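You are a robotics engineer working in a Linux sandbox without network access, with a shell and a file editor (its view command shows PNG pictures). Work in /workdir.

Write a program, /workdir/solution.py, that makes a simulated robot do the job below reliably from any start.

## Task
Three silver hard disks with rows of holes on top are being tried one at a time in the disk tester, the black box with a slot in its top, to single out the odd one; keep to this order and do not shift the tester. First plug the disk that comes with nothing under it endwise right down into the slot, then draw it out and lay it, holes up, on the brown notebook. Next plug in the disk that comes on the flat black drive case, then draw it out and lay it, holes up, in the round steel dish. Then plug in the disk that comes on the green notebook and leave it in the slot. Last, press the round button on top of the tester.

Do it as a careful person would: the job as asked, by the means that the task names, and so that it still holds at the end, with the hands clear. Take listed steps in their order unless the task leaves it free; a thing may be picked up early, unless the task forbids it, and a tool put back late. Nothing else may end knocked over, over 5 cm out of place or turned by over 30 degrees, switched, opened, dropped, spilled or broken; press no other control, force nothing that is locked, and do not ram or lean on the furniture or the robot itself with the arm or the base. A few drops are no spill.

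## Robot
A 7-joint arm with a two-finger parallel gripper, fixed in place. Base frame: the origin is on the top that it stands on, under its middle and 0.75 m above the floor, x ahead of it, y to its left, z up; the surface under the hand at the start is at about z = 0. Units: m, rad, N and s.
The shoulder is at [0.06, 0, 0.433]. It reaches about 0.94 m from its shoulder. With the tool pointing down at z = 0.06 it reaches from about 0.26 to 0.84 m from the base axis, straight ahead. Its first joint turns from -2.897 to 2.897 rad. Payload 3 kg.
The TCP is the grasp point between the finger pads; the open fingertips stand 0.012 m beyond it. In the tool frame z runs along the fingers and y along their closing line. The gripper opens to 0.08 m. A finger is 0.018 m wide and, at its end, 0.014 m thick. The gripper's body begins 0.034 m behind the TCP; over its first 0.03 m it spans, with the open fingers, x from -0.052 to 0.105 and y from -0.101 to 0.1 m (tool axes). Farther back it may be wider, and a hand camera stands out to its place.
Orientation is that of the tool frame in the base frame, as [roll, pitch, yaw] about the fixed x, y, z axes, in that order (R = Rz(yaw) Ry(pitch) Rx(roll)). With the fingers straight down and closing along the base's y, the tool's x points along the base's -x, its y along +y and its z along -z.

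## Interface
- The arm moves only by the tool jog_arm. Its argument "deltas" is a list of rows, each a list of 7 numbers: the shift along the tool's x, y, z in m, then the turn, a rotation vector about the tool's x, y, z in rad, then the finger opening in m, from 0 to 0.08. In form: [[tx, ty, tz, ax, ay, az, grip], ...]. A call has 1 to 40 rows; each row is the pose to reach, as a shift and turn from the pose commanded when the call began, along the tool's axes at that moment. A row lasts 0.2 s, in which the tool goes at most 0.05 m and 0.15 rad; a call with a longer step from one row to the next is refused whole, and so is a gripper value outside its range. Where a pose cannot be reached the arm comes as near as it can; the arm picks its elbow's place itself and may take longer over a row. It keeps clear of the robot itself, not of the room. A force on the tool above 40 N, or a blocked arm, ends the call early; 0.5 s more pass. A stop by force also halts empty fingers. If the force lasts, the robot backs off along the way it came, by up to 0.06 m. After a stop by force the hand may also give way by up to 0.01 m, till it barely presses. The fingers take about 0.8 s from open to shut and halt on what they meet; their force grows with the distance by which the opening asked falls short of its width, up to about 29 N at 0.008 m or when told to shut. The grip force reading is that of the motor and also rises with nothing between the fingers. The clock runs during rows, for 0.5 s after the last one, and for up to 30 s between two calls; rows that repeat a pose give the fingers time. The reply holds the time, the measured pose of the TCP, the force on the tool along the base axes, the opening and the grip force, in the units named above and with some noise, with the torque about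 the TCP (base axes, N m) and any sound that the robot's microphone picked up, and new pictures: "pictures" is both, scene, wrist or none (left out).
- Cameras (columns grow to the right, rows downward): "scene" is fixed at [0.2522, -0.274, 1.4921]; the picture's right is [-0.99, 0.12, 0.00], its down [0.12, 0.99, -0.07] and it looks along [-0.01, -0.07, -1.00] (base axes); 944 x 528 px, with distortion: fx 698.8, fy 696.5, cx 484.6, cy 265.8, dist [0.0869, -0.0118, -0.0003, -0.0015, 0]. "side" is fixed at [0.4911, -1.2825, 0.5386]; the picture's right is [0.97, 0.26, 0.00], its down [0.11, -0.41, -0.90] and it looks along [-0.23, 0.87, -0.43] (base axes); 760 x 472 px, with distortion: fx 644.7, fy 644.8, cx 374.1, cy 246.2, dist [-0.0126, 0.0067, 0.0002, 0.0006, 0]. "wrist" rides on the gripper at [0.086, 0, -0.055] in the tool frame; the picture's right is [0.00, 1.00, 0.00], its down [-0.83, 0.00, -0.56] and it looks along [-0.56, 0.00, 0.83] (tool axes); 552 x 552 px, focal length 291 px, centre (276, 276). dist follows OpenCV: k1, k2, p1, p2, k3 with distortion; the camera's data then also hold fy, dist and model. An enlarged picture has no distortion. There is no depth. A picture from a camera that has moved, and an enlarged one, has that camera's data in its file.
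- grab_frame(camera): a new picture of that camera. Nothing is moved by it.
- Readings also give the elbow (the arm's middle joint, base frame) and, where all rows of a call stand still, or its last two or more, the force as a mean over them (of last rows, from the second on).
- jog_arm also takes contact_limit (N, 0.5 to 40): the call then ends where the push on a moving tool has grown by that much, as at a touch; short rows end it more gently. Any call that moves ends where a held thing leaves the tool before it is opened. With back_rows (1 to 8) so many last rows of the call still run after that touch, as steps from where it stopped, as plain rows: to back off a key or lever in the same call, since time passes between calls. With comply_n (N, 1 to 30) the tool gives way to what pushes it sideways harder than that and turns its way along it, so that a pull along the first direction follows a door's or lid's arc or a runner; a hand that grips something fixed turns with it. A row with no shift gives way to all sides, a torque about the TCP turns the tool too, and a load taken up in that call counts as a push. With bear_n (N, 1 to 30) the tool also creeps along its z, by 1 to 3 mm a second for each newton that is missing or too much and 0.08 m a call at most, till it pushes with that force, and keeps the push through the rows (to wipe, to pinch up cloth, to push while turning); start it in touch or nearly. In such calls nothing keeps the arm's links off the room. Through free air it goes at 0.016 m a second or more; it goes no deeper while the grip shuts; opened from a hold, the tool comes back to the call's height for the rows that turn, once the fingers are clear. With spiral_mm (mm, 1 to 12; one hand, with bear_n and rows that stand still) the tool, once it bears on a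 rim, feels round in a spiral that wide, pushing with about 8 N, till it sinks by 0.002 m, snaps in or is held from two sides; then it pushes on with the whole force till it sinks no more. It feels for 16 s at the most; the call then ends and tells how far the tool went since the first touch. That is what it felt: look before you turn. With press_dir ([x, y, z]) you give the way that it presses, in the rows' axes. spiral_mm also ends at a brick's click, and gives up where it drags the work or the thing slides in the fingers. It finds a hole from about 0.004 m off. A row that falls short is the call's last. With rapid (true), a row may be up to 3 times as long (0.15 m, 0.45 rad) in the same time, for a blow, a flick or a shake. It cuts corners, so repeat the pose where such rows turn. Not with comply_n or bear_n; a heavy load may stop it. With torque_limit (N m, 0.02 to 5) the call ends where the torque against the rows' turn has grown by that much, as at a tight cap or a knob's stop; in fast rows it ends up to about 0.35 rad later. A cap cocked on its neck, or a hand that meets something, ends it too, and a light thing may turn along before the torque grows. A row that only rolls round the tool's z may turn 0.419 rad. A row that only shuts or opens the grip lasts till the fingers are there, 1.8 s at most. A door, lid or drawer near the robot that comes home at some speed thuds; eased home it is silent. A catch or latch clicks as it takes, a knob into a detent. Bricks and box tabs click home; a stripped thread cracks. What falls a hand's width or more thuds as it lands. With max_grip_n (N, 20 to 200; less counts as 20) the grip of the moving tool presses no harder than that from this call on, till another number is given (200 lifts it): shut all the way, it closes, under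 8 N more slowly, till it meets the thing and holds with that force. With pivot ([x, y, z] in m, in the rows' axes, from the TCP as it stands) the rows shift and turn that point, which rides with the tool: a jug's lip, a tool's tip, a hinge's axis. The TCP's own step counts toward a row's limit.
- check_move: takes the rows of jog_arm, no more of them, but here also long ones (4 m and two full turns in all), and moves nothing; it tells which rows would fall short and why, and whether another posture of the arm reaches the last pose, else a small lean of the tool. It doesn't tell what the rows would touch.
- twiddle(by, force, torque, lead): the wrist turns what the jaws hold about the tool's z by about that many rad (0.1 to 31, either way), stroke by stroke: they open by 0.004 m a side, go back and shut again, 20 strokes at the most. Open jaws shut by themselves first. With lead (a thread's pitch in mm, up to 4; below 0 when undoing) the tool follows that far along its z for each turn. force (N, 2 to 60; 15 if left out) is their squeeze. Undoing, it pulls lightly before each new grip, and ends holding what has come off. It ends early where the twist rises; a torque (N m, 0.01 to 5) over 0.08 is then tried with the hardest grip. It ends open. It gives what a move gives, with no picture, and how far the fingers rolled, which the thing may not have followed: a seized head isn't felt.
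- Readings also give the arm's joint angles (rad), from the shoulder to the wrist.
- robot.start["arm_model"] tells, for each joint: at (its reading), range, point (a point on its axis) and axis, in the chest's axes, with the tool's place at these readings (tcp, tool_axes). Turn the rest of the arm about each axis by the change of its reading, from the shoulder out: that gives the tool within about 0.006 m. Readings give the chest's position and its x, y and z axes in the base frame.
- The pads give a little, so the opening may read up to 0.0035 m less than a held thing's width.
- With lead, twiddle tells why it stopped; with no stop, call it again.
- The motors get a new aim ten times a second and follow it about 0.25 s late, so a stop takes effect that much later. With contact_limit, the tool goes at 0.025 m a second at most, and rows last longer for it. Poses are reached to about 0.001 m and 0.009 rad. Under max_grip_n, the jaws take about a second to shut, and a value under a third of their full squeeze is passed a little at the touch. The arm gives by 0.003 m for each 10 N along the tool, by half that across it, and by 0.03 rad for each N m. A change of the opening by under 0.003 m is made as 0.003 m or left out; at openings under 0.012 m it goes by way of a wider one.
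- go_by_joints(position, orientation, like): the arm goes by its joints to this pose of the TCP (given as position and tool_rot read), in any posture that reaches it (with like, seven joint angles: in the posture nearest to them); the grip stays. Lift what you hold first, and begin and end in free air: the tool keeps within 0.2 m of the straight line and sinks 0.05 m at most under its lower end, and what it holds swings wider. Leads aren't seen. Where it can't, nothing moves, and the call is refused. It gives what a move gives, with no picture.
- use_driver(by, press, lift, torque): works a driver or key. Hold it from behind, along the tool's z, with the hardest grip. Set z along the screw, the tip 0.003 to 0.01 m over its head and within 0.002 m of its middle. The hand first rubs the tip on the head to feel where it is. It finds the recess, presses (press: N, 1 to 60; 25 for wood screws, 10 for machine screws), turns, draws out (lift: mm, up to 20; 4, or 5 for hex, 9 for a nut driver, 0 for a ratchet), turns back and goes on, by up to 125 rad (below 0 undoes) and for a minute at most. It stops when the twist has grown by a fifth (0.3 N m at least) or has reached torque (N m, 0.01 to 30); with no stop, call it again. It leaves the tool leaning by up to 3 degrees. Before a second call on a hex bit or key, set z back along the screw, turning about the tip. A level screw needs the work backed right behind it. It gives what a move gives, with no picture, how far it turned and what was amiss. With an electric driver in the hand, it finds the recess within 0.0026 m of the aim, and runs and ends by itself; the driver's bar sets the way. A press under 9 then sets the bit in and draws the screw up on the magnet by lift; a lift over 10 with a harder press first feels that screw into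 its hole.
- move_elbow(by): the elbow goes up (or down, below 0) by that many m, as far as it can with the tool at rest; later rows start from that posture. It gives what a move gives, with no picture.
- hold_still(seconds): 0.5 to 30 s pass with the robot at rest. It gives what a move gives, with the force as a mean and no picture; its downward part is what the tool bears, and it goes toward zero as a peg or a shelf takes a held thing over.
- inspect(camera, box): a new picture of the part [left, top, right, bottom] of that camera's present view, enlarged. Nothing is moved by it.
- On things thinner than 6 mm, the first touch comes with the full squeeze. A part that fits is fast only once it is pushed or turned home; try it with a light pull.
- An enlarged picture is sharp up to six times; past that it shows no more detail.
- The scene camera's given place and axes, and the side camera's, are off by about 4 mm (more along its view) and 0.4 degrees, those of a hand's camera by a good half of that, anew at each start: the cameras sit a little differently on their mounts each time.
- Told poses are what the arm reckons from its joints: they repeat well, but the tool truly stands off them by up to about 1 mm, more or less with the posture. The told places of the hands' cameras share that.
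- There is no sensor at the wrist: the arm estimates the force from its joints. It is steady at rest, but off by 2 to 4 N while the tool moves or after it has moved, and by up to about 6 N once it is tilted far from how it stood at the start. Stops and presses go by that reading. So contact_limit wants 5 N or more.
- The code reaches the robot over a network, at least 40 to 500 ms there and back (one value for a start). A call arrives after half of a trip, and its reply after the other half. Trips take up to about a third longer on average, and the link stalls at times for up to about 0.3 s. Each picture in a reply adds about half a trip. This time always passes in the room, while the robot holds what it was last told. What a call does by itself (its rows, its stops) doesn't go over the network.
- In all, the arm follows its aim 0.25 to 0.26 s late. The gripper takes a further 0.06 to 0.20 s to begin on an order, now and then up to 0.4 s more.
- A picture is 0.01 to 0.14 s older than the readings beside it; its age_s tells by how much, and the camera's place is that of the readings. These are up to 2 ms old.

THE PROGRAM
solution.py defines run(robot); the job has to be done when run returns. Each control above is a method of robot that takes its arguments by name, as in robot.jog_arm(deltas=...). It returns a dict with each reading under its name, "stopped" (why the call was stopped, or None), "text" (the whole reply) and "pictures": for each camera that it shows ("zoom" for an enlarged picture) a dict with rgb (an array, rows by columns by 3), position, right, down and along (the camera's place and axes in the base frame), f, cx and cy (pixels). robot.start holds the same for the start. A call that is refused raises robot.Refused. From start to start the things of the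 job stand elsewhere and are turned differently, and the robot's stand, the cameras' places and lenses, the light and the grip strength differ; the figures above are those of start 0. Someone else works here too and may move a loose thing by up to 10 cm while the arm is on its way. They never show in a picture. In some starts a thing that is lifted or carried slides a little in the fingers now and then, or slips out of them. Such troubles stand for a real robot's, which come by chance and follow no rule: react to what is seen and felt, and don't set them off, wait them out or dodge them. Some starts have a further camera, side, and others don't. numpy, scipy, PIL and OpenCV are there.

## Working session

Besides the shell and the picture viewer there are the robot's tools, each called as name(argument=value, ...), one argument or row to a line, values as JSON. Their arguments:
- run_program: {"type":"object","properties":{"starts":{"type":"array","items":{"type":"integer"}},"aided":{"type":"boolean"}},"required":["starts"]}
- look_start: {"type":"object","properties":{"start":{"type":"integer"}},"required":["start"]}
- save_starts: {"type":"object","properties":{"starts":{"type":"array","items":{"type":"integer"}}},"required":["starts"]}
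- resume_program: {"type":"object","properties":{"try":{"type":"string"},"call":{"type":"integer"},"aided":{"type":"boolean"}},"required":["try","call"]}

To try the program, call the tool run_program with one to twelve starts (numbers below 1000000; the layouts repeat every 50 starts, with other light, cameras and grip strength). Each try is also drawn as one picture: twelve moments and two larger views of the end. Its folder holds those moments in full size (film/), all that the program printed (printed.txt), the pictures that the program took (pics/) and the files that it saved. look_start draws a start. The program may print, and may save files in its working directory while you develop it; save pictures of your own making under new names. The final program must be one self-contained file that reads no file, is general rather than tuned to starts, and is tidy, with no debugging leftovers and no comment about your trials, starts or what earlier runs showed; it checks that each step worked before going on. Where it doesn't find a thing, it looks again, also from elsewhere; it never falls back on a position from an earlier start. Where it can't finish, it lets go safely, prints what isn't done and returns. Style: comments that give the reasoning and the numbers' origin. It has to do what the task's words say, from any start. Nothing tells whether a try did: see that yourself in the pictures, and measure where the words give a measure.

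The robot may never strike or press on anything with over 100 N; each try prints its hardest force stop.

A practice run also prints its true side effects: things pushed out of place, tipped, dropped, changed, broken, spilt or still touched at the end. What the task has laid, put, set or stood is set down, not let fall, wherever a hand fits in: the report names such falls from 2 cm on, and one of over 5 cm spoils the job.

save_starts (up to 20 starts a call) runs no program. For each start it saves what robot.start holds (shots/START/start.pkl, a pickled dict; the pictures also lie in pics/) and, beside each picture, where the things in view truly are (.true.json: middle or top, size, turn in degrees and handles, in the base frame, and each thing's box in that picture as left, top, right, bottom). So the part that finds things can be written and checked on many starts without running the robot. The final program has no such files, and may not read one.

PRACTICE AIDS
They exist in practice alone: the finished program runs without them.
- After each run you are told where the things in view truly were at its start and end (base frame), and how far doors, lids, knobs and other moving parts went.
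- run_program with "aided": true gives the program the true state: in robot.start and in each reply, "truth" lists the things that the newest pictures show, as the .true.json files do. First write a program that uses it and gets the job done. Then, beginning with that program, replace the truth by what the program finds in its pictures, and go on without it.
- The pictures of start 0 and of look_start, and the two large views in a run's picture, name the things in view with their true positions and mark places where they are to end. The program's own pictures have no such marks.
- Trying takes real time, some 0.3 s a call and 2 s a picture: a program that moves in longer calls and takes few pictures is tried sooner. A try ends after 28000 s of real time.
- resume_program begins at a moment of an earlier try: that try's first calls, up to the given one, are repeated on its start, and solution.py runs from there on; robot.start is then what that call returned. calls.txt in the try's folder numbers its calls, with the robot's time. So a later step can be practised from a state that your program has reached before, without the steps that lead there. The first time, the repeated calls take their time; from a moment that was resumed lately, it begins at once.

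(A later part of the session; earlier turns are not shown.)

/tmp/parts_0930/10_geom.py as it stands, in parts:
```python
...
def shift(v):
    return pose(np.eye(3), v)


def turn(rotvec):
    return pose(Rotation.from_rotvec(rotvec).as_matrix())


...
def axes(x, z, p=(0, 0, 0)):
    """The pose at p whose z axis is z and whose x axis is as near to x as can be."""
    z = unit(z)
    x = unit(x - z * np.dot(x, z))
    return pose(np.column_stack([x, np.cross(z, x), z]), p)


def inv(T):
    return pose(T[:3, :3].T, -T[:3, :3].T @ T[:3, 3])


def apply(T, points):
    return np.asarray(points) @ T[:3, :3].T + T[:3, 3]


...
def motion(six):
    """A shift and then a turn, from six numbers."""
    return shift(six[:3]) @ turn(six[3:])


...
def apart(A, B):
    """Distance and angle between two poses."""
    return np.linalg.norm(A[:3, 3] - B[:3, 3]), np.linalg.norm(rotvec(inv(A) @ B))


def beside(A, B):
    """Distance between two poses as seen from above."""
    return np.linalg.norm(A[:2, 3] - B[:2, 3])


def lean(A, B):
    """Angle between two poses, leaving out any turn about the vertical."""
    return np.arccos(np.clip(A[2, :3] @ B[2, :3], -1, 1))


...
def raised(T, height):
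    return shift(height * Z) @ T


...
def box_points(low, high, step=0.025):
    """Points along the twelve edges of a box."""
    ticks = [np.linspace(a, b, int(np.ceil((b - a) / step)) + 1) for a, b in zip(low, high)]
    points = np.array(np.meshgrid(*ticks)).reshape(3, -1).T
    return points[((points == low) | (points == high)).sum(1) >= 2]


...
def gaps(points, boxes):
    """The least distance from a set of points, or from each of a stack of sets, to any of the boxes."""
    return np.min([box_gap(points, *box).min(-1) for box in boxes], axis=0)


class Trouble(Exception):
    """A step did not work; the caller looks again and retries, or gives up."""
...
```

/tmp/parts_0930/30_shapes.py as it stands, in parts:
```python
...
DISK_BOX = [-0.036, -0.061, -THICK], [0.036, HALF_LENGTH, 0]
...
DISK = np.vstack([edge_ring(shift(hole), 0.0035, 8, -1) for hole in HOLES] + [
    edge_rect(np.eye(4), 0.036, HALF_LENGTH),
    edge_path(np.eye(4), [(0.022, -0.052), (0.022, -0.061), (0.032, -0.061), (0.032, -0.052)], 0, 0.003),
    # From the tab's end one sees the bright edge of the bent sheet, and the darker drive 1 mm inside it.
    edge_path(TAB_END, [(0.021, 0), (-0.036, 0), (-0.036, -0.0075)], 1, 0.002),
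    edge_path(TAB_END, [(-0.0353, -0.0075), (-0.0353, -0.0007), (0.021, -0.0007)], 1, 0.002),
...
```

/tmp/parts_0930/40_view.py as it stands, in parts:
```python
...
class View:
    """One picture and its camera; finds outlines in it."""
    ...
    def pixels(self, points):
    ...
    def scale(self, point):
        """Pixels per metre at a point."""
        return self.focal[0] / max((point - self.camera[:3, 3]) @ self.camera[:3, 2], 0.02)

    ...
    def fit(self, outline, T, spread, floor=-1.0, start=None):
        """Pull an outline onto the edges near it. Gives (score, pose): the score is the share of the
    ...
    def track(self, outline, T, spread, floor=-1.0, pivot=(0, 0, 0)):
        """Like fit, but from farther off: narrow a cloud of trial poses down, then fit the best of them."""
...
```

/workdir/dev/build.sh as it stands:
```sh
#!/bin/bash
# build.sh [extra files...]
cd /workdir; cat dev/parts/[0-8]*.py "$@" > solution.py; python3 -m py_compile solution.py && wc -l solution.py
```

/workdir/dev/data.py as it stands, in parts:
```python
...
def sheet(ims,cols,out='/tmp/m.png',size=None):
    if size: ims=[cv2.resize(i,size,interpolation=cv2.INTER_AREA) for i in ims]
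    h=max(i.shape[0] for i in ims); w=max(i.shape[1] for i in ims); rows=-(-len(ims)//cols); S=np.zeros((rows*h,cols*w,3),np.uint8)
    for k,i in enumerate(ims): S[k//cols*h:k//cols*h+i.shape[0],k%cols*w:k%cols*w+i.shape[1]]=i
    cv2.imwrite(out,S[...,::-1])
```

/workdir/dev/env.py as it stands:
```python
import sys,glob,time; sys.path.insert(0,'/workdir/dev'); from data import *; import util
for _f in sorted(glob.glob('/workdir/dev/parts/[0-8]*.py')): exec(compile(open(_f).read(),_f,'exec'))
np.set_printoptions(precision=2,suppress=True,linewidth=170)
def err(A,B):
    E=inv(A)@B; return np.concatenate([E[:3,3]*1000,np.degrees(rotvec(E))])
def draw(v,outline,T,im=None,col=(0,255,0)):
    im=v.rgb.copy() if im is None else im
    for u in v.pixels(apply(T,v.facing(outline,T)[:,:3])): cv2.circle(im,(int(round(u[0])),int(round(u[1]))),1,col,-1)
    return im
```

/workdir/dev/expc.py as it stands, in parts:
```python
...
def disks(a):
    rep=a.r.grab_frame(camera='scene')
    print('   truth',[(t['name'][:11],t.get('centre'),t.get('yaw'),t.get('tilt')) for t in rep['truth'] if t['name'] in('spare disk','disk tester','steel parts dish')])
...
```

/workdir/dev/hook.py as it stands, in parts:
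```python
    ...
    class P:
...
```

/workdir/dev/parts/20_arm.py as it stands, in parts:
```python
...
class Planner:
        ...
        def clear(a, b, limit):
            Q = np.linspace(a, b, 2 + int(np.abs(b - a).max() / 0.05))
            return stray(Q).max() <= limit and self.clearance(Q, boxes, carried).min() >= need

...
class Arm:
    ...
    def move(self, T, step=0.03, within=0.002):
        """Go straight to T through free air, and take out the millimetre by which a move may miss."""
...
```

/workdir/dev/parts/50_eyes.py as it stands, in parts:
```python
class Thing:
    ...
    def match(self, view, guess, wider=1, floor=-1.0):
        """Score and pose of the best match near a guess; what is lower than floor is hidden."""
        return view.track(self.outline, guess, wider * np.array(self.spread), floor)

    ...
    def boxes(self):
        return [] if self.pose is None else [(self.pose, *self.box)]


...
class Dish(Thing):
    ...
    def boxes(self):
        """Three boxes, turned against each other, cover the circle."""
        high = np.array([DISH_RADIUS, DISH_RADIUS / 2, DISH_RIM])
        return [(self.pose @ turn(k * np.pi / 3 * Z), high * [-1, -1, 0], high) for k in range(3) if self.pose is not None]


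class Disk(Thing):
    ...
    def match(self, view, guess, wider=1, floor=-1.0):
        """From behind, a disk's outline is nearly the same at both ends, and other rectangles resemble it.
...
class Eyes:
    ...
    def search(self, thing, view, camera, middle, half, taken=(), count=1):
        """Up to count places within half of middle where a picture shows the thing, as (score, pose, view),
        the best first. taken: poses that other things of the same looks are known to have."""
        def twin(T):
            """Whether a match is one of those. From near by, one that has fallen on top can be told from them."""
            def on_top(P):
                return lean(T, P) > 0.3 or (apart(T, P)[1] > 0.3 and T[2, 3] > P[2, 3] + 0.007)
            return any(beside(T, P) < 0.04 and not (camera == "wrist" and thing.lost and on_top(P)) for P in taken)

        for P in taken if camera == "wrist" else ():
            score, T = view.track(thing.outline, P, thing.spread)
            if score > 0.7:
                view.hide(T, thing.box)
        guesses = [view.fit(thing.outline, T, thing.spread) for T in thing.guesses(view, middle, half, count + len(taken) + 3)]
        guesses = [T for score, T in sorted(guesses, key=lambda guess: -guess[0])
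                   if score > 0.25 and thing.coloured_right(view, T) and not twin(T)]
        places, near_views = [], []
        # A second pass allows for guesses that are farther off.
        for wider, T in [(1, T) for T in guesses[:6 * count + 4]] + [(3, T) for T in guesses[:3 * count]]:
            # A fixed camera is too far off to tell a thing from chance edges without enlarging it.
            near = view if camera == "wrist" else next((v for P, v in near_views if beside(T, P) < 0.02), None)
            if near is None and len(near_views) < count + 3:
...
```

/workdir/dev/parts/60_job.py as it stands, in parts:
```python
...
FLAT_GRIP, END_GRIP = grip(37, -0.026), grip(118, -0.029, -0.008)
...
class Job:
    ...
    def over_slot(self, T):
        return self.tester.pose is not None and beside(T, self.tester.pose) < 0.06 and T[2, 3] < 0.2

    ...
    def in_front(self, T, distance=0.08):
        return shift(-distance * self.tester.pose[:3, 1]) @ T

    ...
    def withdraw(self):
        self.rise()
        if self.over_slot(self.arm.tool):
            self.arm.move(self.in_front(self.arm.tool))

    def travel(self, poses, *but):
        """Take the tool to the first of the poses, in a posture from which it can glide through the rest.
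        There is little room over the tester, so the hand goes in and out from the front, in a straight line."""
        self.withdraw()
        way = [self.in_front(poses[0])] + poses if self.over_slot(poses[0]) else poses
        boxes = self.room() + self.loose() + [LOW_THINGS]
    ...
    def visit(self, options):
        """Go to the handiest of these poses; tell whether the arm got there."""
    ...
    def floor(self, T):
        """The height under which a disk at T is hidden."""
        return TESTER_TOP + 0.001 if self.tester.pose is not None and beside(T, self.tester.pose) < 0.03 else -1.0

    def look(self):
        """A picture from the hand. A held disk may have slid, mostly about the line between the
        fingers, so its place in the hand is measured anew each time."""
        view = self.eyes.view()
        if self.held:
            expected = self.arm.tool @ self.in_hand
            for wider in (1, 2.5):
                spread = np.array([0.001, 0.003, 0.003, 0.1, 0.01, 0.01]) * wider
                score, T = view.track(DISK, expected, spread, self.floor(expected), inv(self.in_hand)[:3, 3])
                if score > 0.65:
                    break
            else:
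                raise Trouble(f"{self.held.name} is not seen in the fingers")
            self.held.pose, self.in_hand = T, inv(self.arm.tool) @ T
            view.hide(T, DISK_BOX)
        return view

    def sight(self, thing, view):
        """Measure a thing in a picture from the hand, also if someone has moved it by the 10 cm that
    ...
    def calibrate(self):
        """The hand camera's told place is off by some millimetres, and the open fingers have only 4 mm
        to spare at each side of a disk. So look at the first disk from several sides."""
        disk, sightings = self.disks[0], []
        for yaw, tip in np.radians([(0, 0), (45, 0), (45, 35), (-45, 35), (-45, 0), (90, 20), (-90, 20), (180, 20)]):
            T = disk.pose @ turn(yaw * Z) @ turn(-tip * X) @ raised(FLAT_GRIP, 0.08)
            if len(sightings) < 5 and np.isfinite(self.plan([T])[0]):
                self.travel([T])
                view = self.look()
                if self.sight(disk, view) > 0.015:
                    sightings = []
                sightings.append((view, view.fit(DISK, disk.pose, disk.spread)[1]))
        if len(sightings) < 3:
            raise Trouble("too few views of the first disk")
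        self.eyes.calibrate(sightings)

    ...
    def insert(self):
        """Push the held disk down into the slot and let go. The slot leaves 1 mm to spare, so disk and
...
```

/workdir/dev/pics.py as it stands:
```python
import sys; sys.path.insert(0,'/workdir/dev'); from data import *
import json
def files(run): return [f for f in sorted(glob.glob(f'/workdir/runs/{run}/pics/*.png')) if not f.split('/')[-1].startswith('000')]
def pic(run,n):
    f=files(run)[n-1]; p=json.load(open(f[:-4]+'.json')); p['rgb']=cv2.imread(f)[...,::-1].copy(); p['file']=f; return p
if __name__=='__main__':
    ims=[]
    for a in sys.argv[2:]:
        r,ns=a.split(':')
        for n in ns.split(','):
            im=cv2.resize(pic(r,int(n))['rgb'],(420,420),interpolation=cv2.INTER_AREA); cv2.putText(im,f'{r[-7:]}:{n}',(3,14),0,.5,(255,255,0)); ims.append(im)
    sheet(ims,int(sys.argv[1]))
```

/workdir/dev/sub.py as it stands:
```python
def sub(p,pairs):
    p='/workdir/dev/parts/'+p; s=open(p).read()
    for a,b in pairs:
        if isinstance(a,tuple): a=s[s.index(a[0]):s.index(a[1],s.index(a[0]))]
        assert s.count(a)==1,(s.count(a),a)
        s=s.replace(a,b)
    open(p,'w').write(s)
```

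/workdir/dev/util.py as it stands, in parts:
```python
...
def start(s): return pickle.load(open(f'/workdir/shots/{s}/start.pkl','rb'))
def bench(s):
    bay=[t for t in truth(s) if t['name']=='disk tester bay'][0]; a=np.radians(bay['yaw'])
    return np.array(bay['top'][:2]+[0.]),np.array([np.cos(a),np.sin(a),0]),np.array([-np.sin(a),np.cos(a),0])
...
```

```bash
cd /workdir/dev; cat > /tmp/e2.py <<'E'
from sub import sub
sub('50_eyes.py',[
(('''        def twin(T):''','''        guesses = [view.fit(thing.outline'''),
'''        plain = [P for P in taken if camera == "wrist" and view.track(thing.outline, P, thing.spread)[0] > 0.7]

        def twin(T):
            """Whether a match is one of those, or lies in line with one that is in plain view.
            From near by, one that has fallen on top of them can be told from them."""
            def on_top(P):
                return lean(T, P) > 0.3 or (apart(T, P)[1] > 0.3 and T[2, 3] > P[2, 3] + 0.007)
            return (any(np.linalg.norm(view.pixels(T[:3, 3]) - view.pixels(P[:3, 3])) < 0.04 * view.scale(P[:3, 3]) for P in plain)
                    or any(beside(T, P) < 0.04 and not (camera == "wrist" and thing.lost and on_top(P)) for P in taken))

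'''),
])
sub('60_job.py',[
(('''    def look(self):''','''            self.held.pose, self.in_hand = T'''),
'''    def look(self):
        """A picture from the hand. A held disk may have slid along its length, or swung about the line
        between the fingers, so its place in the hand is measured anew each time. Slid by one row of
        holes, it still scores nearly 0.7 at its old place, so only 0.8 ends the search."""
        view = self.eyes.view()
        if self.held:
            found, spread = [], np.array([0.001, 0.003, 0.003, 0.1, 0.01, 0.01])
            for wider, swing, slide in [(1, 0, 0)] + [(2, a, b) for a in (0, 0.45, -0.45) for b in (0, 0.012, 0.024)]:
                in_hand = turn(swing * Y) @ self.in_hand @ shift(slide * Y)
                guess = self.arm.tool @ in_hand
                found.append(view.track(DISK, guess, wider * spread, self.floor(guess), inv(in_hand)[:3, 3]))
                if found[-1][0] > 0.8:
                    break
            score, T = max(found, key=lambda match: match[0])
            if score < 0.68:
                raise Trouble(f"{self.held.name} is not seen in the fingers")
'''),
('''        if self.over_slot(self.arm.tool):
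            self.arm.move(self.in_front(self.arm.tool))
''','''        if self.over_slot(self.arm.tool):
            if self.held:
                # The tester slides too easily for a disk that is still in it to be felt, so this is seen to.
                self.look()
                if gaps(apply(self.held.pose, box_points(*DISK_BOX)), self.tester.boxes()) < 0.003:
                    raise Trouble(f"{self.held.name} has slid too far to clear the tester")
            self.arm.move(self.in_front(self.arm.tool))
'''),
])
E
PYTHONPATH=. python3 /tmp/e2.py; cat > t_hand.py <<'E'
exec(open('/workdir/dev/env.py').read()); from pics import pic
import re,types
CAM=axes(Y,[-0.56,0,0.83],[0.086,0,-0.055])
def mount(run):
    m=re.search(r'mount \d \[([^]]*)\] \[([^]]*)\]',open(f'/workdir/runs/{run}/log.txt').read())
    return motion(np.array([float(x)/1000 for x in m[1].split()]+[np.radians(float(x)) for x in m[2].split(',')]))
def job(run,n,opening=0.0715):
    s=int(run.split('start')[1])%50; p=pic(run,n)
    j=Job(types.SimpleNamespace(start=util.start(s))); j.eyes.mount=mount(run); j.arm.opening=opening
    j.arm.tool=View(p).told@inv(CAM); j.arm.call=lambda c,camera:{'pictures':{'wrist':p}}
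    o,ex,ey=util.bench(s); j.bench=j.tester.pose=axes(ex,Z,o); j.tester.lost=False; return j
if __name__=='__main__':
    ims=[]; tr=View.track; S=[]
    View.track=lambda *a:(r:=tr(*a),S.append(round(float(r[0]),2)))[0]
    for a in sys.argv[1:]:
        run,n=a.split(':'); j=job(run,int(n)); j.held=j.disks[0]; j.in_hand=inv(END_GRIP); S.clear(); t=time.time()
        try: v=j.look(); print(a,S,err(inv(END_GRIP),j.in_hand),gaps(apply(j.held.pose, box_points(*DISK_BOX)), j.tester.boxes()),time.time()-t); ims.append(draw(v,DISK,j.held.pose)[150:480,110:440])
        except Trouble as e: print(a,S,e)
    sheet(ims,4)
E
python3 t_hand.py 032_start1:52 032_start1:53 032_start4:81 032_start10:67 025_start10:52 032_start10:61
```

```text
032_start1:52 [0.67, 0.51, 0.86] [-0.71 30.64  0.88 -2.21  0.42  0.72] -0.023481271624794707 0.4889802932739258
032_start1:53 [0.26, 0.24, 0.27, 0.25, 0.28, 0.89] [-1.05 19.58 27.83 31.41  0.36  1.44] 0.13872034415579773 0.8994946479797363
032_start4:81 [0.61, 0.57, 0.9] [-0.53 30.73  1.82 -0.28 -0.21  0.45] -0.024616594666906723 0.4514930248260498
032_start10:67 [0.78, 0.78, 0.45, 0.39, 0.78, 0.77, 0.74, 0.77, 0.45, 0.76] [-0.21  2.26 -0.56  0.   -0.02 -0.05] 0.09207350877152432 1.2478437423706055
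025_start10:52 [0.38, 0.39, 0.39, 0.39, 0.41, 0.46, 0.38, 0.36, 0.35, 0.39] the first disk is not seen in the fingers
032_start10:61 [0.8, 0.8, 0.72, 0.47, 0.82] [ 0.14  2.9  -0.41  0.7   0.13 -0.42] 0.008399651850758465 0.8052215576171875
```

View /tmp/m.png

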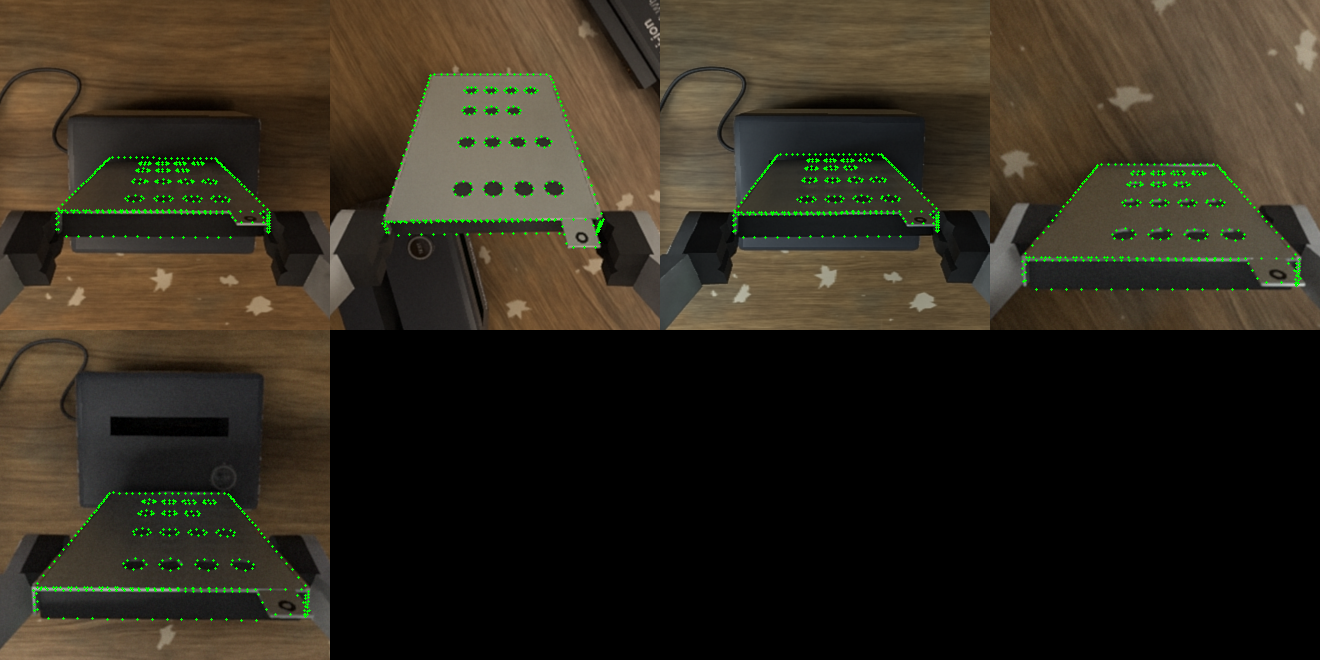

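```bash
cd /workdir; sed -n '8,70p' runs/032_start10/log.txt | grep -a -E "mount|look|sight|proud|lower|bear" | sed -E 's/ +/ /g; s/the first disk//' | cut -c1-130; python3 - <<'E'
import sys; sys.path.insert(0,'dev'); from pics import *
print(pic('025_start10',52)['file'])
E
```

```text
[ 24 21] sight  pic 18 0.87 moved 9.3 at [-101.5 -471.1 11.5] err [ 0.8 -0.1 -0. ] tilt 0.0/0
[ 26 24] sight  pic 19 0.87 moved 1.1 at [-102.5 -470.6 11.5] err [0.5 0.9 0. ] tilt 0.0/0
[ 30 30] sight  pic 20 0.86 moved 1.4 at [-101.3 -471.3 11.5] err [ 0.8 -0.3 0. ] tilt 0.0/0
[ 33 34] sight  pic 21 0.86 moved 2.5 at [-101.9 -473.7 11.5] err [-1.3 -1.6 0. ] tilt 0.0/0
[ 37 40] sight  pic 22 0.86 moved 2.0 at [-101. -471.9 11.5] err [ 0.5 -1. 0. ] tilt 0.0/0
[ 37 40] mount 5 [-1.9 1. -2.1] [0.03, 0.18, -0.17]
[ 41 46] sight the tester pic 23 0.87 moved 9.5 at [-4.4 8. -0.5] err [-1.5 -0.4 -2. ]
[ 44 50] sight  pic 24 0.88 moved 1.9 at [-101.2 -479.5 12. ] err [-0.7 0.2 0. ] tilt 0.0/0
[ 46 52] sight  pic 25 0.93 moved 0.2 at [-101.4 -479.5 12. ] err [-0.9 0.3 0. ] tilt 0.0/0
[ 49 57] lower False left -0.2 F 0.7
[ 50 57] sight  pic 26 0.96 moved 0.2 at [-101.5 -479.6 12. ] err [-1.1 0.3 0. ] tilt 0.0/0
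[ 53 60] look pic 27 0.96 in hand [-0.7 -0. 1.7] [0.1 0.4 0.2] err [-1.6 -0.5 -1.6] tilt 0.2/0
[ 60 71] look pic 28 0.92 in hand [0.2 1.1 1.8] [0.3 0.8 0.5] err [-2.1 1.2 0.1] tilt 89.7/90
[ 61 75] lower False left -0.3 F -1.2
[ 63 78] lower True left 8.2 F -0.5
[ 64 78] look pic 29 0.92 in hand [0.1 1.2 2.4] [0.8 0.2 0.8] err [-1.6 1.5 -0. ] tilt 90.5/90
[ 70 87] sight  pic 30 moved 2.3 at [ -24.9 -183.3 53. ] err [-1.7 -0.2 -0. ] tilt 90.0/90
[ 72 90] sight  pic 31 0.71 moved 0.8 at [ -25.1 -182.7 53. ] err [-1.4 0.5 -0. ] tilt 90.0/90
[ 74 94] lower False left 0.3 F -0.7
[ 75 94] sight  pic 32 0.81 moved 0.5 at [ -25.1 -182.3 53. ] err [-1.2 0.7 -0. ] tilt 90.0/90
[ 78 97] look pic 33 0.81 in hand [-1.9 0.7 3.1] [ 0. 0. -0.2] err [-1.7 0.3 -2.8] tilt 89.8/90
[ 84 106] look pic 34 0.84 in hand [-3.2 -0.1 3. ] [-0.1 0.3 -0.4] err [-1.5 -1.1 -3.8] tilt 89.8/90
[ 84 106] sight the tester pic 34 0.85 moved 0.6 at [0.5 0.2 0. ] err [-1.1 -0.7 -2. ]
[ 86 108] look pic 35 0.79 in hand [-3.3 -0.1 3. ] [-0.1 0.1 -0.3] err [-1.5 -1.6 -3.6] tilt 90.0/90
[ 86 108] sight the tester pic 35 0.86 moved 0.4 at [ 0.5 -0.1 0. ] err [-1.3 -0.9 -2. ]
[ 90 116] lower False left 4.4 F 6.5
[ 97 124] bear z 100.4 F 4.8 free -0.1 click False
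[ 98 124] look pic 36 0.88 in hand [-3.2 0.1 2.7] [-0.2 -0.8 -0.4] err [-2.1 -1.6 -3.5] tilt 90.2/90
[100 126] sight  pic 37 0.86 moved 0.9 at [ 1.9 4.7 69.4] err [-2.3 -2. -3.6] tilt 90.0/90
[100 126] proud -1.6
[101 126] sight  pic 38 0.88 moved 0.2 at [ 2. 4.7 69.3] err [-2.3 -2.1 -3.7] tilt 90.0/90
[104 131] look pic 39 0.86 in hand [-3.7 -0.1 2.8] [ 0.1 -0.1 0. ] err [-2.2 -1. -3.8] tilt 90.1/90
/workdir/runs/025_start10/pics/171_wrist.png
```

```bash
cd /workdir; dev/build.sh dev/hook.py
```

```text
1674 solution.py
```

run_program(
  starts=[4,1,3,14],
  aided=true,
)

```text
start 4: the program ran to its end; ended at 459 s after 340 calls; force stops 0; side effects: none; picture: runs/033_start4/film.png
truly, at the start (base frame, m): spare disk middle [0.279, -0.216, 0.005], turned 45.0 degrees; disk tester bay top [0.693, 0.057, 0.02], turned -45.0 degrees; brown notebook middle [0.29, -0.02, 0.004], turned 108.0 degrees; spare disk middle [0.386, -0.322, 0.021], turned 45.0 degrees; steel parts dish middle [0.815, -0.192, 0.021], turned 43.0 degrees; spare disk middle [0.506, -0.442, 0.012], turned 45.0 degrees; test button middle [0.695, 0.009, 0.055], slid to -0.0 (shut 0.0, open 0.002); external drive middle [0.389, -0.318, 0.008], turned -45.0 degrees; green notebook cover middle [0.503, -0.46, 0.007], turned to -0.0 degrees (shut 0.0, open 180.0); green notebook middle [0.502, -0.459, 0.003], turned -45.0 degrees; laptop battery middle [0.58, -0.268, 0.009], turned -40.0 degrees; brown notebook cover middle [0.29, -0.019, 0.008], turned to -0.0 degrees (shut 0.0, open 180.0)
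truly, at the end (base frame, m): spare disk middle [0.292, -0.019, 0.013], turned -161.0 degrees; disk tester bay top [0.693, 0.057, 0.02], turned -45.0 degrees; brown notebook middle [0.29, -0.019, 0.004], turned 109.0 degrees; spare disk middle [0.813, -0.188, 0.026], turned -61.0 degrees; steel parts dish middle [0.815, -0.192, 0.021], turned 44.0 degrees; spare disk middle [0.694, 0.057, 0.076], turned -132.0 degrees; test button middle [0.695, 0.01, 0.055], slid to -0.0 (shut 0.0, open 0.002); disk tester middle [0.686, 0.05, 0.028], turned -45.0 degrees; disk tester cord middle [0.619, 0.16, 0.031]; laptop battery middle [0.58, -0.268, 0.009], turned -40.0 degrees; black power adapter middle [0.542, 0.189, 0.039], turned -45.0 degrees; power strip middle [0.539, 0.185, 0.021], turned -45.0 degrees; power strip switch middle [0.603, 0.25, 0.045], turned to -12.0 degrees (shut -12.0, open 12.0); small white plug middle [0.435, 0.18, 0.004], turned 109.0 degrees; sponge middle [0.82, 0.128, 0.339]; black micro plug middle [0.472, 0.241, 0.004], turned -137.0 degrees
truly, parts that move: test button slides from 0 (shut) to 2 (open) mm: -0 at the start, -0 to 1.1 on the way, -0 at the end; green notebook cover turns from 0 (shut) to 180 (open) degrees: -0 at the start, -0 to -0 on the way, -0 at the end; brown notebook cover turns from 0 (shut) to 180 (open) degrees: -0 at the start, -0 to -0 on the way, -0 at the end; power strip switch turns from -12 (shut) to 12 (open) degrees: -12 at the start, -12 to -12 on the way, -12 at the end; top blue drawer tower drawer slides from 0 (shut) to 304 (open) mm: 0 at the start, 0 to 0 on the way, 0 at the end
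Trouble: the disk slipped out of the fingers.
The job is done.

start 1: the program ran to its end; ended at 659 s after 477 calls; force stops 0; side effects: none; picture: runs/033_start1/film.png
truly, at the start (base frame, m): spare disk middle [0.279, -0.216, 0.005], turned 45.0 degrees; disk tester bay top [0.693, 0.057, 0.02], turned -45.0 degrees; brown notebook middle [0.383, -0.063, 0.004], turned -12.0 degrees; spare disk middle [0.386, -0.322, 0.021], turned 45.0 degrees; steel parts dish middle [0.865, -0.07, 0.021], turned -32.0 degrees; spare disk middle [0.506, -0.442, 0.012], turned 45.0 degrees; test button middle [0.695, 0.009, 0.055], slid to -0.0 (shut 0.0, open 0.002); external drive middle [0.389, -0.318, 0.008], turned -45.0 degrees; brown notebook cover middle [0.384, -0.064, 0.008], turned to -0.0 degrees (shut 0.0, open 180.0); laptop battery middle [0.58, -0.268, 0.009], turned -40.0 degrees; green notebook cover middle [0.503, -0.46, 0.007], turned to -0.0 degrees (shut 0.0, open 180.0); green notebook middle [0.502, -0.459, 0.003], turned -45.0 degrees
truly, at the end (base frame, m): spare disk middle [0.384, -0.065, 0.013], turned 78.0 degrees; disk tester bay top [0.693, 0.057, 0.02], turned -45.0 degrees; brown notebook middle [0.383, -0.063, 0.004], turned -12.0 degrees; spare disk middle [0.863, -0.07, 0.029], turned 0.0 degrees; steel parts dish middle [0.865, -0.069, 0.021], turned -33.0 degrees; spare disk middle [0.695, 0.057, 0.076], turned -132.0 degrees; test button middle [0.695, 0.01, 0.055], slid to -0.0 (shut 0.0, open 0.002); disk tester middle [0.686, 0.05, 0.028], turned -45.0 degrees; disk tester cord middle [0.619, 0.16, 0.031]; laptop battery middle [0.58, -0.268, 0.009], turned -40.0 degrees; black power adapter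 middle [0.542, 0.189, 0.039], turned -45.0 degrees; power strip middle [0.539, 0.185, 0.021], turned -45.0 degrees; brown notebook cover middle [0.384, -0.064, 0.008], turned to -0.0 degrees (shut 0.0, open 180.0); power strip switch middle [0.603, 0.25, 0.045], turned to -12.0 degrees (shut -12.0, open 12.0); small white plug middle [0.435, 0.18, 0.004], turned 109.0 degrees; sponge middle [0.82, 0.128, 0.339]
truly, parts that move: test button slides from 0 (shut) to 2 (open) mm: -0 at the start, -0 to 1.1 on the way, -0 at the end; brown notebook cover turns from 0 (shut) to 180 (open) degrees: -0 at the start, -0 to -0 on the way, -0 at the end; green notebook cover turns from 0 (shut) to 180 (open) degrees: -0 at the start, -0 to -0 on the way, -0 at the end; speaker volume knob turns from 0 (shut) to 270 (open) degrees: 0 at the start, 0 to 0 on the way, 0 at the end; power strip switch turns from -12 (shut) to 12 (open) degrees: -12 at the start, -12 to -12 on the way, -12 at the end; top blue drawer tower drawer slides from 0 (shut) to 304 (open) mm: 0 at the start, 0 to 0 on the way, 0 at the end
Trouble: the disk slipped out of the fingers.
Trouble: the disk slipped out of the fingers.
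Trouble: the disk slipped out of the fingers.
The job is done.

start 3: the program ran to its end; ended at 528 s after 357 calls; force stops 0; side effects: none; picture: runs/033_start3/film.png
truly, at the start (base frame, m): spare disk middle [0.279, -0.216, 0.005], turned 45.0 degrees; disk tester bay top [0.693, 0.057, 0.02], turned -45.0 degrees; brown notebook middle [0.302, -0.011, 0.004], turned -89.0 degrees; spare disk middle [0.385, -0.322, 0.021], turned 45.0 degrees; steel parts dish middle [0.643, -0.151, 0.021], turned -135.0 degrees; spare disk middle [0.506, -0.442, 0.012], turned 45.0 degrees; test button middle [0.695, 0.009, 0.055], slid to -0.0 (shut 0.0, open 0.002); external drive middle [0.389, -0.318, 0.008], turned -45.0 degrees; green notebook cover middle [0.502, -0.46, 0.007], turned to -0.0 degrees (shut 0.0, open 180.0); green notebook middle [0.502, -0.46, 0.003], turned -45.0 degrees; laptop battery middle [0.58, -0.268, 0.009], turned -40.0 degrees
truly, at the end (base frame, m): spare disk middle [0.304, -0.011, 0.013], turned -178.0 degrees; disk tester bay top [0.693, 0.057, 0.02], turned -45.0 degrees; brown notebook middle [0.302, -0.011, 0.004], turned -88.0 degrees; spare disk middle [0.642, -0.148, 0.026], turned -61.0 degrees; steel parts dish middle [0.643, -0.151, 0.021], turned -136.0 degrees; spare disk middle [0.694, 0.057, 0.076], turned -131.0 degrees; test button middle [0.695, 0.009, 0.055], slid to -0.0 (shut 0.0, open 0.002); disk tester middle [0.686, 0.049, 0.028], turned -45.0 degrees; disk tester cord middle [0.619, 0.16, 0.031]; laptop battery middle [0.58, -0.268, 0.009], turned -40.0 degrees; black power adapter middle [0.542, 0.189, 0.039], turned -45.0 degrees; power strip middle [0.539, 0.185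, 0.021], turned -45.0 degrees; power strip switch middle [0.604, 0.25, 0.045], turned to -12.0 degrees (shut -12.0, open 12.0); sponge middle [0.82, 0.127, 0.339]; brown notebook cover middle [0.302, -0.011, 0.008], turned to -0.0 degrees (shut 0.0, open 180.0); black usb plug middle [0.388, 0.193, 0.004], turned -137.0 degrees
truly, parts that move: test button slides from 0 (shut) to 2 (open) mm: -0 at the start, -0 to 1 on the way, -0 at the end; green notebook cover turns from 0 (shut) to 180 (open) degrees: -0 at the start, -0 to -0 on the way, -0 at the end; brown notebook cover turns from 0 (shut) to 180 (open) degrees: -0 at the start, -0 to -0 on the way, -0 at the end; power strip switch turns from -12 (shut) to 12 (open) degrees: -12 at the start, -12 to -12 on the way, -12 at the end; speaker volume knob turns from 0 (shut) to 270 (open) degrees: 0 at the start, 0 to 0 on the way, 0 at the end
Trouble: the disk slipped out of the fingers.
The job is done.

start 14: the program ran to its end; ended at 318 s after 179 calls; force stops 0; side effects: none; picture: runs/033_start14/film.png
truly, at the start (base frame, m): spare disk middle [0.244, -0.18, 0.005], turned 45.0 degrees; disk tester bay top [0.658, 0.092, 0.02], turned -45.0 degrees; brown notebook middle [0.338, -0.021, 0.004], turned -150.0 degrees; spare disk middle [0.35, -0.286, 0.021], turned 45.0 degrees; steel parts dish middle [0.771, -0.052, 0.021], turned 135.0 degrees; spare disk middle [0.47, -0.406, 0.012], turned 45.0 degrees; test button middle [0.66, 0.045, 0.055], slid to -0.0 (shut 0.0, open 0.002); paint brush middle [0.686, 0.262, 0.331], turned 41.0 degrees; usb stick middle [0.551, 0.325, 0.328], turned 15.0 degrees; sponge middle [0.785, 0.163, 0.339]; black power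 adapter middle [0.507, 0.224, 0.039], turned -45.0 degrees; disk tester middle [0.651, 0.085, 0.028], turned -45.0 degrees; disk tester cord middle [0.584, 0.196, 0.031]; usb stick middle [0.636, 0.354, 0.328], turned 55.0 degrees; speaker volume knob middle [0.412, 0.342, 0.222], turned to 0.0 degrees (shut 0.0, open 270.0); power strip middle [0.503, 0.221, 0.021], turned -45.0 degrees
truly, at the end (base frame, m): spare disk middle [0.207, -0.097, 0.005], turned 41.0 degrees; disk tester bay top [0.658, 0.092, 0.02], turned -45.0 degrees; brown notebook middle [0.338, -0.021, 0.004], turned -150.0 degrees; spare disk middle [0.35, -0.286, 0.021], turned 45.0 degrees; steel parts dish middle [0.771, -0.052, 0.021], turned 135.0 degrees; spare disk middle [0.47, -0.406, 0.012], turned 45.0 degrees; test button middle [0.66, 0.045, 0.055], slid to -0.0 (shut 0.0, open 0.002); external drive middle [0.354, -0.283, 0.008], turned -45.0 degrees; brown notebook cover middle [0.338, -0.021, 0.008], turned to -0.0 degrees (shut 0.0, open 180.0); green notebook cover middle [0.467, -0.424, 0.007], turned to -0.0 degrees (shut 0.0, open 180.0); green notebook middle [0.467, -0.424, 0.003], turned -45.0 degrees; laptop battery middle [0.545, -0.232, 0.009], turned -40.0 degrees
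truly, parts that move: test button slides from 0 (shut) to 2 (open) mm: -0 at the start, -0 to -0 on the way, -0 at the end; speaker volume knob turns from 0 (shut) to 270 (open) degrees: 0 at the start, 0 to 0 on the way, 0 at the end; brown notebook cover turns from 0 (shut) to 180 (open) degrees: -0 at the start, -0 to -0 on the way, -0 at the end; green notebook cover turns from 0 (shut) to 180 (open) degrees: -0 at the start, -0 to -0 on the way, -0 at the end
Trouble: there is no room for the arm.
Trouble: there is no room for the arm.
Trouble: there is no room for the arm.
Trouble: there is no room for the arm.
Trouble: there is no room for the arm.
Trouble: there is no room for the arm.
Trouble: there is no room for the arm.
Trouble: there is no room for the arm.
Not done: check the hand camera; measure the tester's place; plug in the first disk; lay it on the brown notebook; plug in the second disk; lay it in the dish; plug in the third disk; see that the first disk is still on the notebook; see that the second disk is still in the dish; press the button.
```

```bash
cd /workdir; grep -a -A22 -m1 " calibrate" runs/033_start14/log.txt | sed -E 's/ +/ /g' | cut -c1-170; python3 dev/pics.py 3 033_start14:$(grep -a -m1 -o "sight the first disk pic [0-9]*" runs/033_start14/log.txt | grep -o "[0-9]*$"),25,26
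```

```text
[ 13 12] calibrate
[ 16 23] travel [-101.1 -507.2 94.2] q [-1. 0.4 -0. 2.8 1.3 0.6 -0. ] gap 13 
[ 17 23] sight the first disk pic 12 0.90 moved 8.4 at [ -92.8 -482.5 10.6] err [-0.6 0.4 2.6] tilt 0.0/0
[ 18 27] travel [ -75.3 -501.1 96.1] q [-0.9 0.4 -0. 2.7 0.6 0.7 0.1] gap 81 
[ 19 27] sight the first disk pic 13 0.90 moved 1.3 at [ -92.5 -483.6 10.5] err [-1.2 -0.7 2.5] tilt 0.0/0
[ 22 34] travel [-112.5 -464.2 95.6] q [-0.7 0.4 0.2 2.7 2.4 -0.1 -1.3] gap 32 
[ 23 34] sight the first disk pic 14 0.89 moved 1.7 at [ -93.2 -482.8 9.4] err [-1.1 0.4 1.4] tilt 0.0/0
[ 25 40] travel [ -73.7 -463.5 94.8] q [-0.7 0.5 0.2 2.6 2.5 -0.1 0.1] gap 75 
[ 26 40] sight the first disk pic 15 0.90 moved 3.2 at [ -91. -480.6 9.5] err [2. 0.4 1.5] tilt 0.0/0
[ 30 49] travel [-109.1 -499.2 95.8] q [-2.3 0.7 0.9 2.8 2.5 0.2 -0.9] gap 13 
[ 31 49] search the first disk wrist pic 16 [0.2, 0.93, 0.09, 0.9] -> [(0.9, [212.0, -94.0, 13.0], 'err [0.9 0. 2.5] tilt 0.4/0')]
[ 31 49] sight the first disk pic 16 moved 94.3 at [-176.1 -449.1 10.5] err [0.8 0. 2.5] tilt 0.0/0
[ 42 70] TROUBLE in travel : there is no room for the arm pic 16 scores []
[ 42 70] recover
[ 43 72] calibrate
[ 47 81] travel [-159.1 -468.5 96. ] q [-0.9 0.3 0. 2.9 0.9 0.6 -0.1] gap 19 
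[ 48 81] sight the first disk pic 17 0.90 moved 2.4 at [-177. -451.3 10.5] err [-1.4 -0.8 2.5] tilt 0.0/0
[ 51 89] travel [-155.6 -432.6 96.1] q [-0.2 0.4 -0.1 2.8 2.6 0.1 0.3] gap 44 
[ 52 89] sight the first disk pic 18 0.90 moved 3.7 at [-175.5 -448.2 9.5] err [1.9 0.2 1.5] tilt 0.0/0
[ 59 99] TROUBLE in travel : there is no room for the arm pic 18 scores []
[ 59 99] recover
[ 60 102] calibrate
[ 61 104] travel [-158.7 -467.8 95.7] q [ 0.3 0.6 -0.9 2.8 1.3 1.1 -0.4] gap 18 
```

View /tmp/m.png

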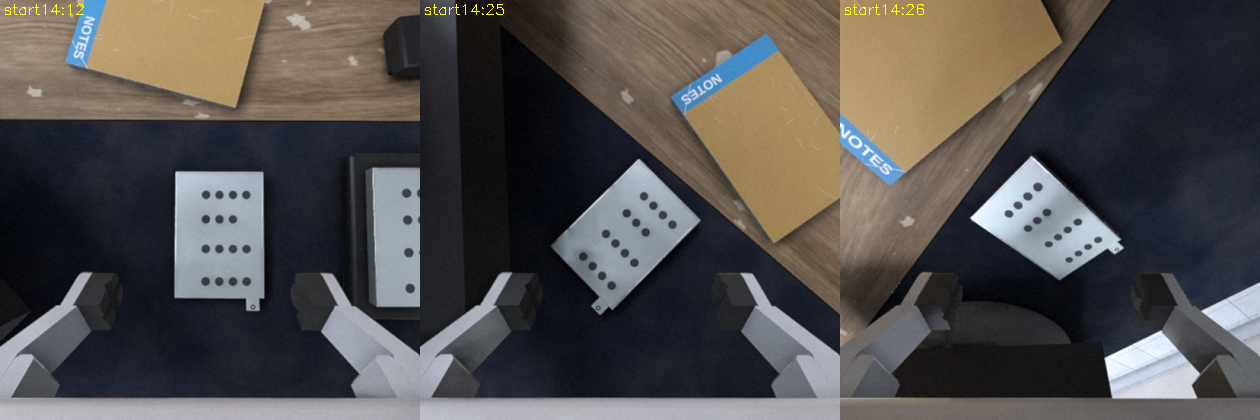

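```bash
cd /workdir/dev; cat > /tmp/e3.py <<'E'
from sub import sub
sub('60_job.py',[
(('''        for yaw, tip in np.radians([(0, 0), (45, 0)''','''                view = self.look()
                if self.sight(disk, view) > 0.015'''),
'''        sides = [(0, 0), (45, 0), (45, 35), (-45, 35), (-45, 0)] + [(yaw, tip) for tip in (20, 0) for yaw in (90, -90, 180, 135, -135)]
        for yaw, tip in np.radians(sides):
            if len(sightings) < 5 and self.visit([disk.pose @ turn(yaw * Z) @ turn(-tip * X) @ raised(FLAT_GRIP, 0.08)]):
'''),
])
E
PYTHONPATH=. python3 /tmp/e3.py; ./build.sh dev/hook.py
```

```text
1673 solution.py
```

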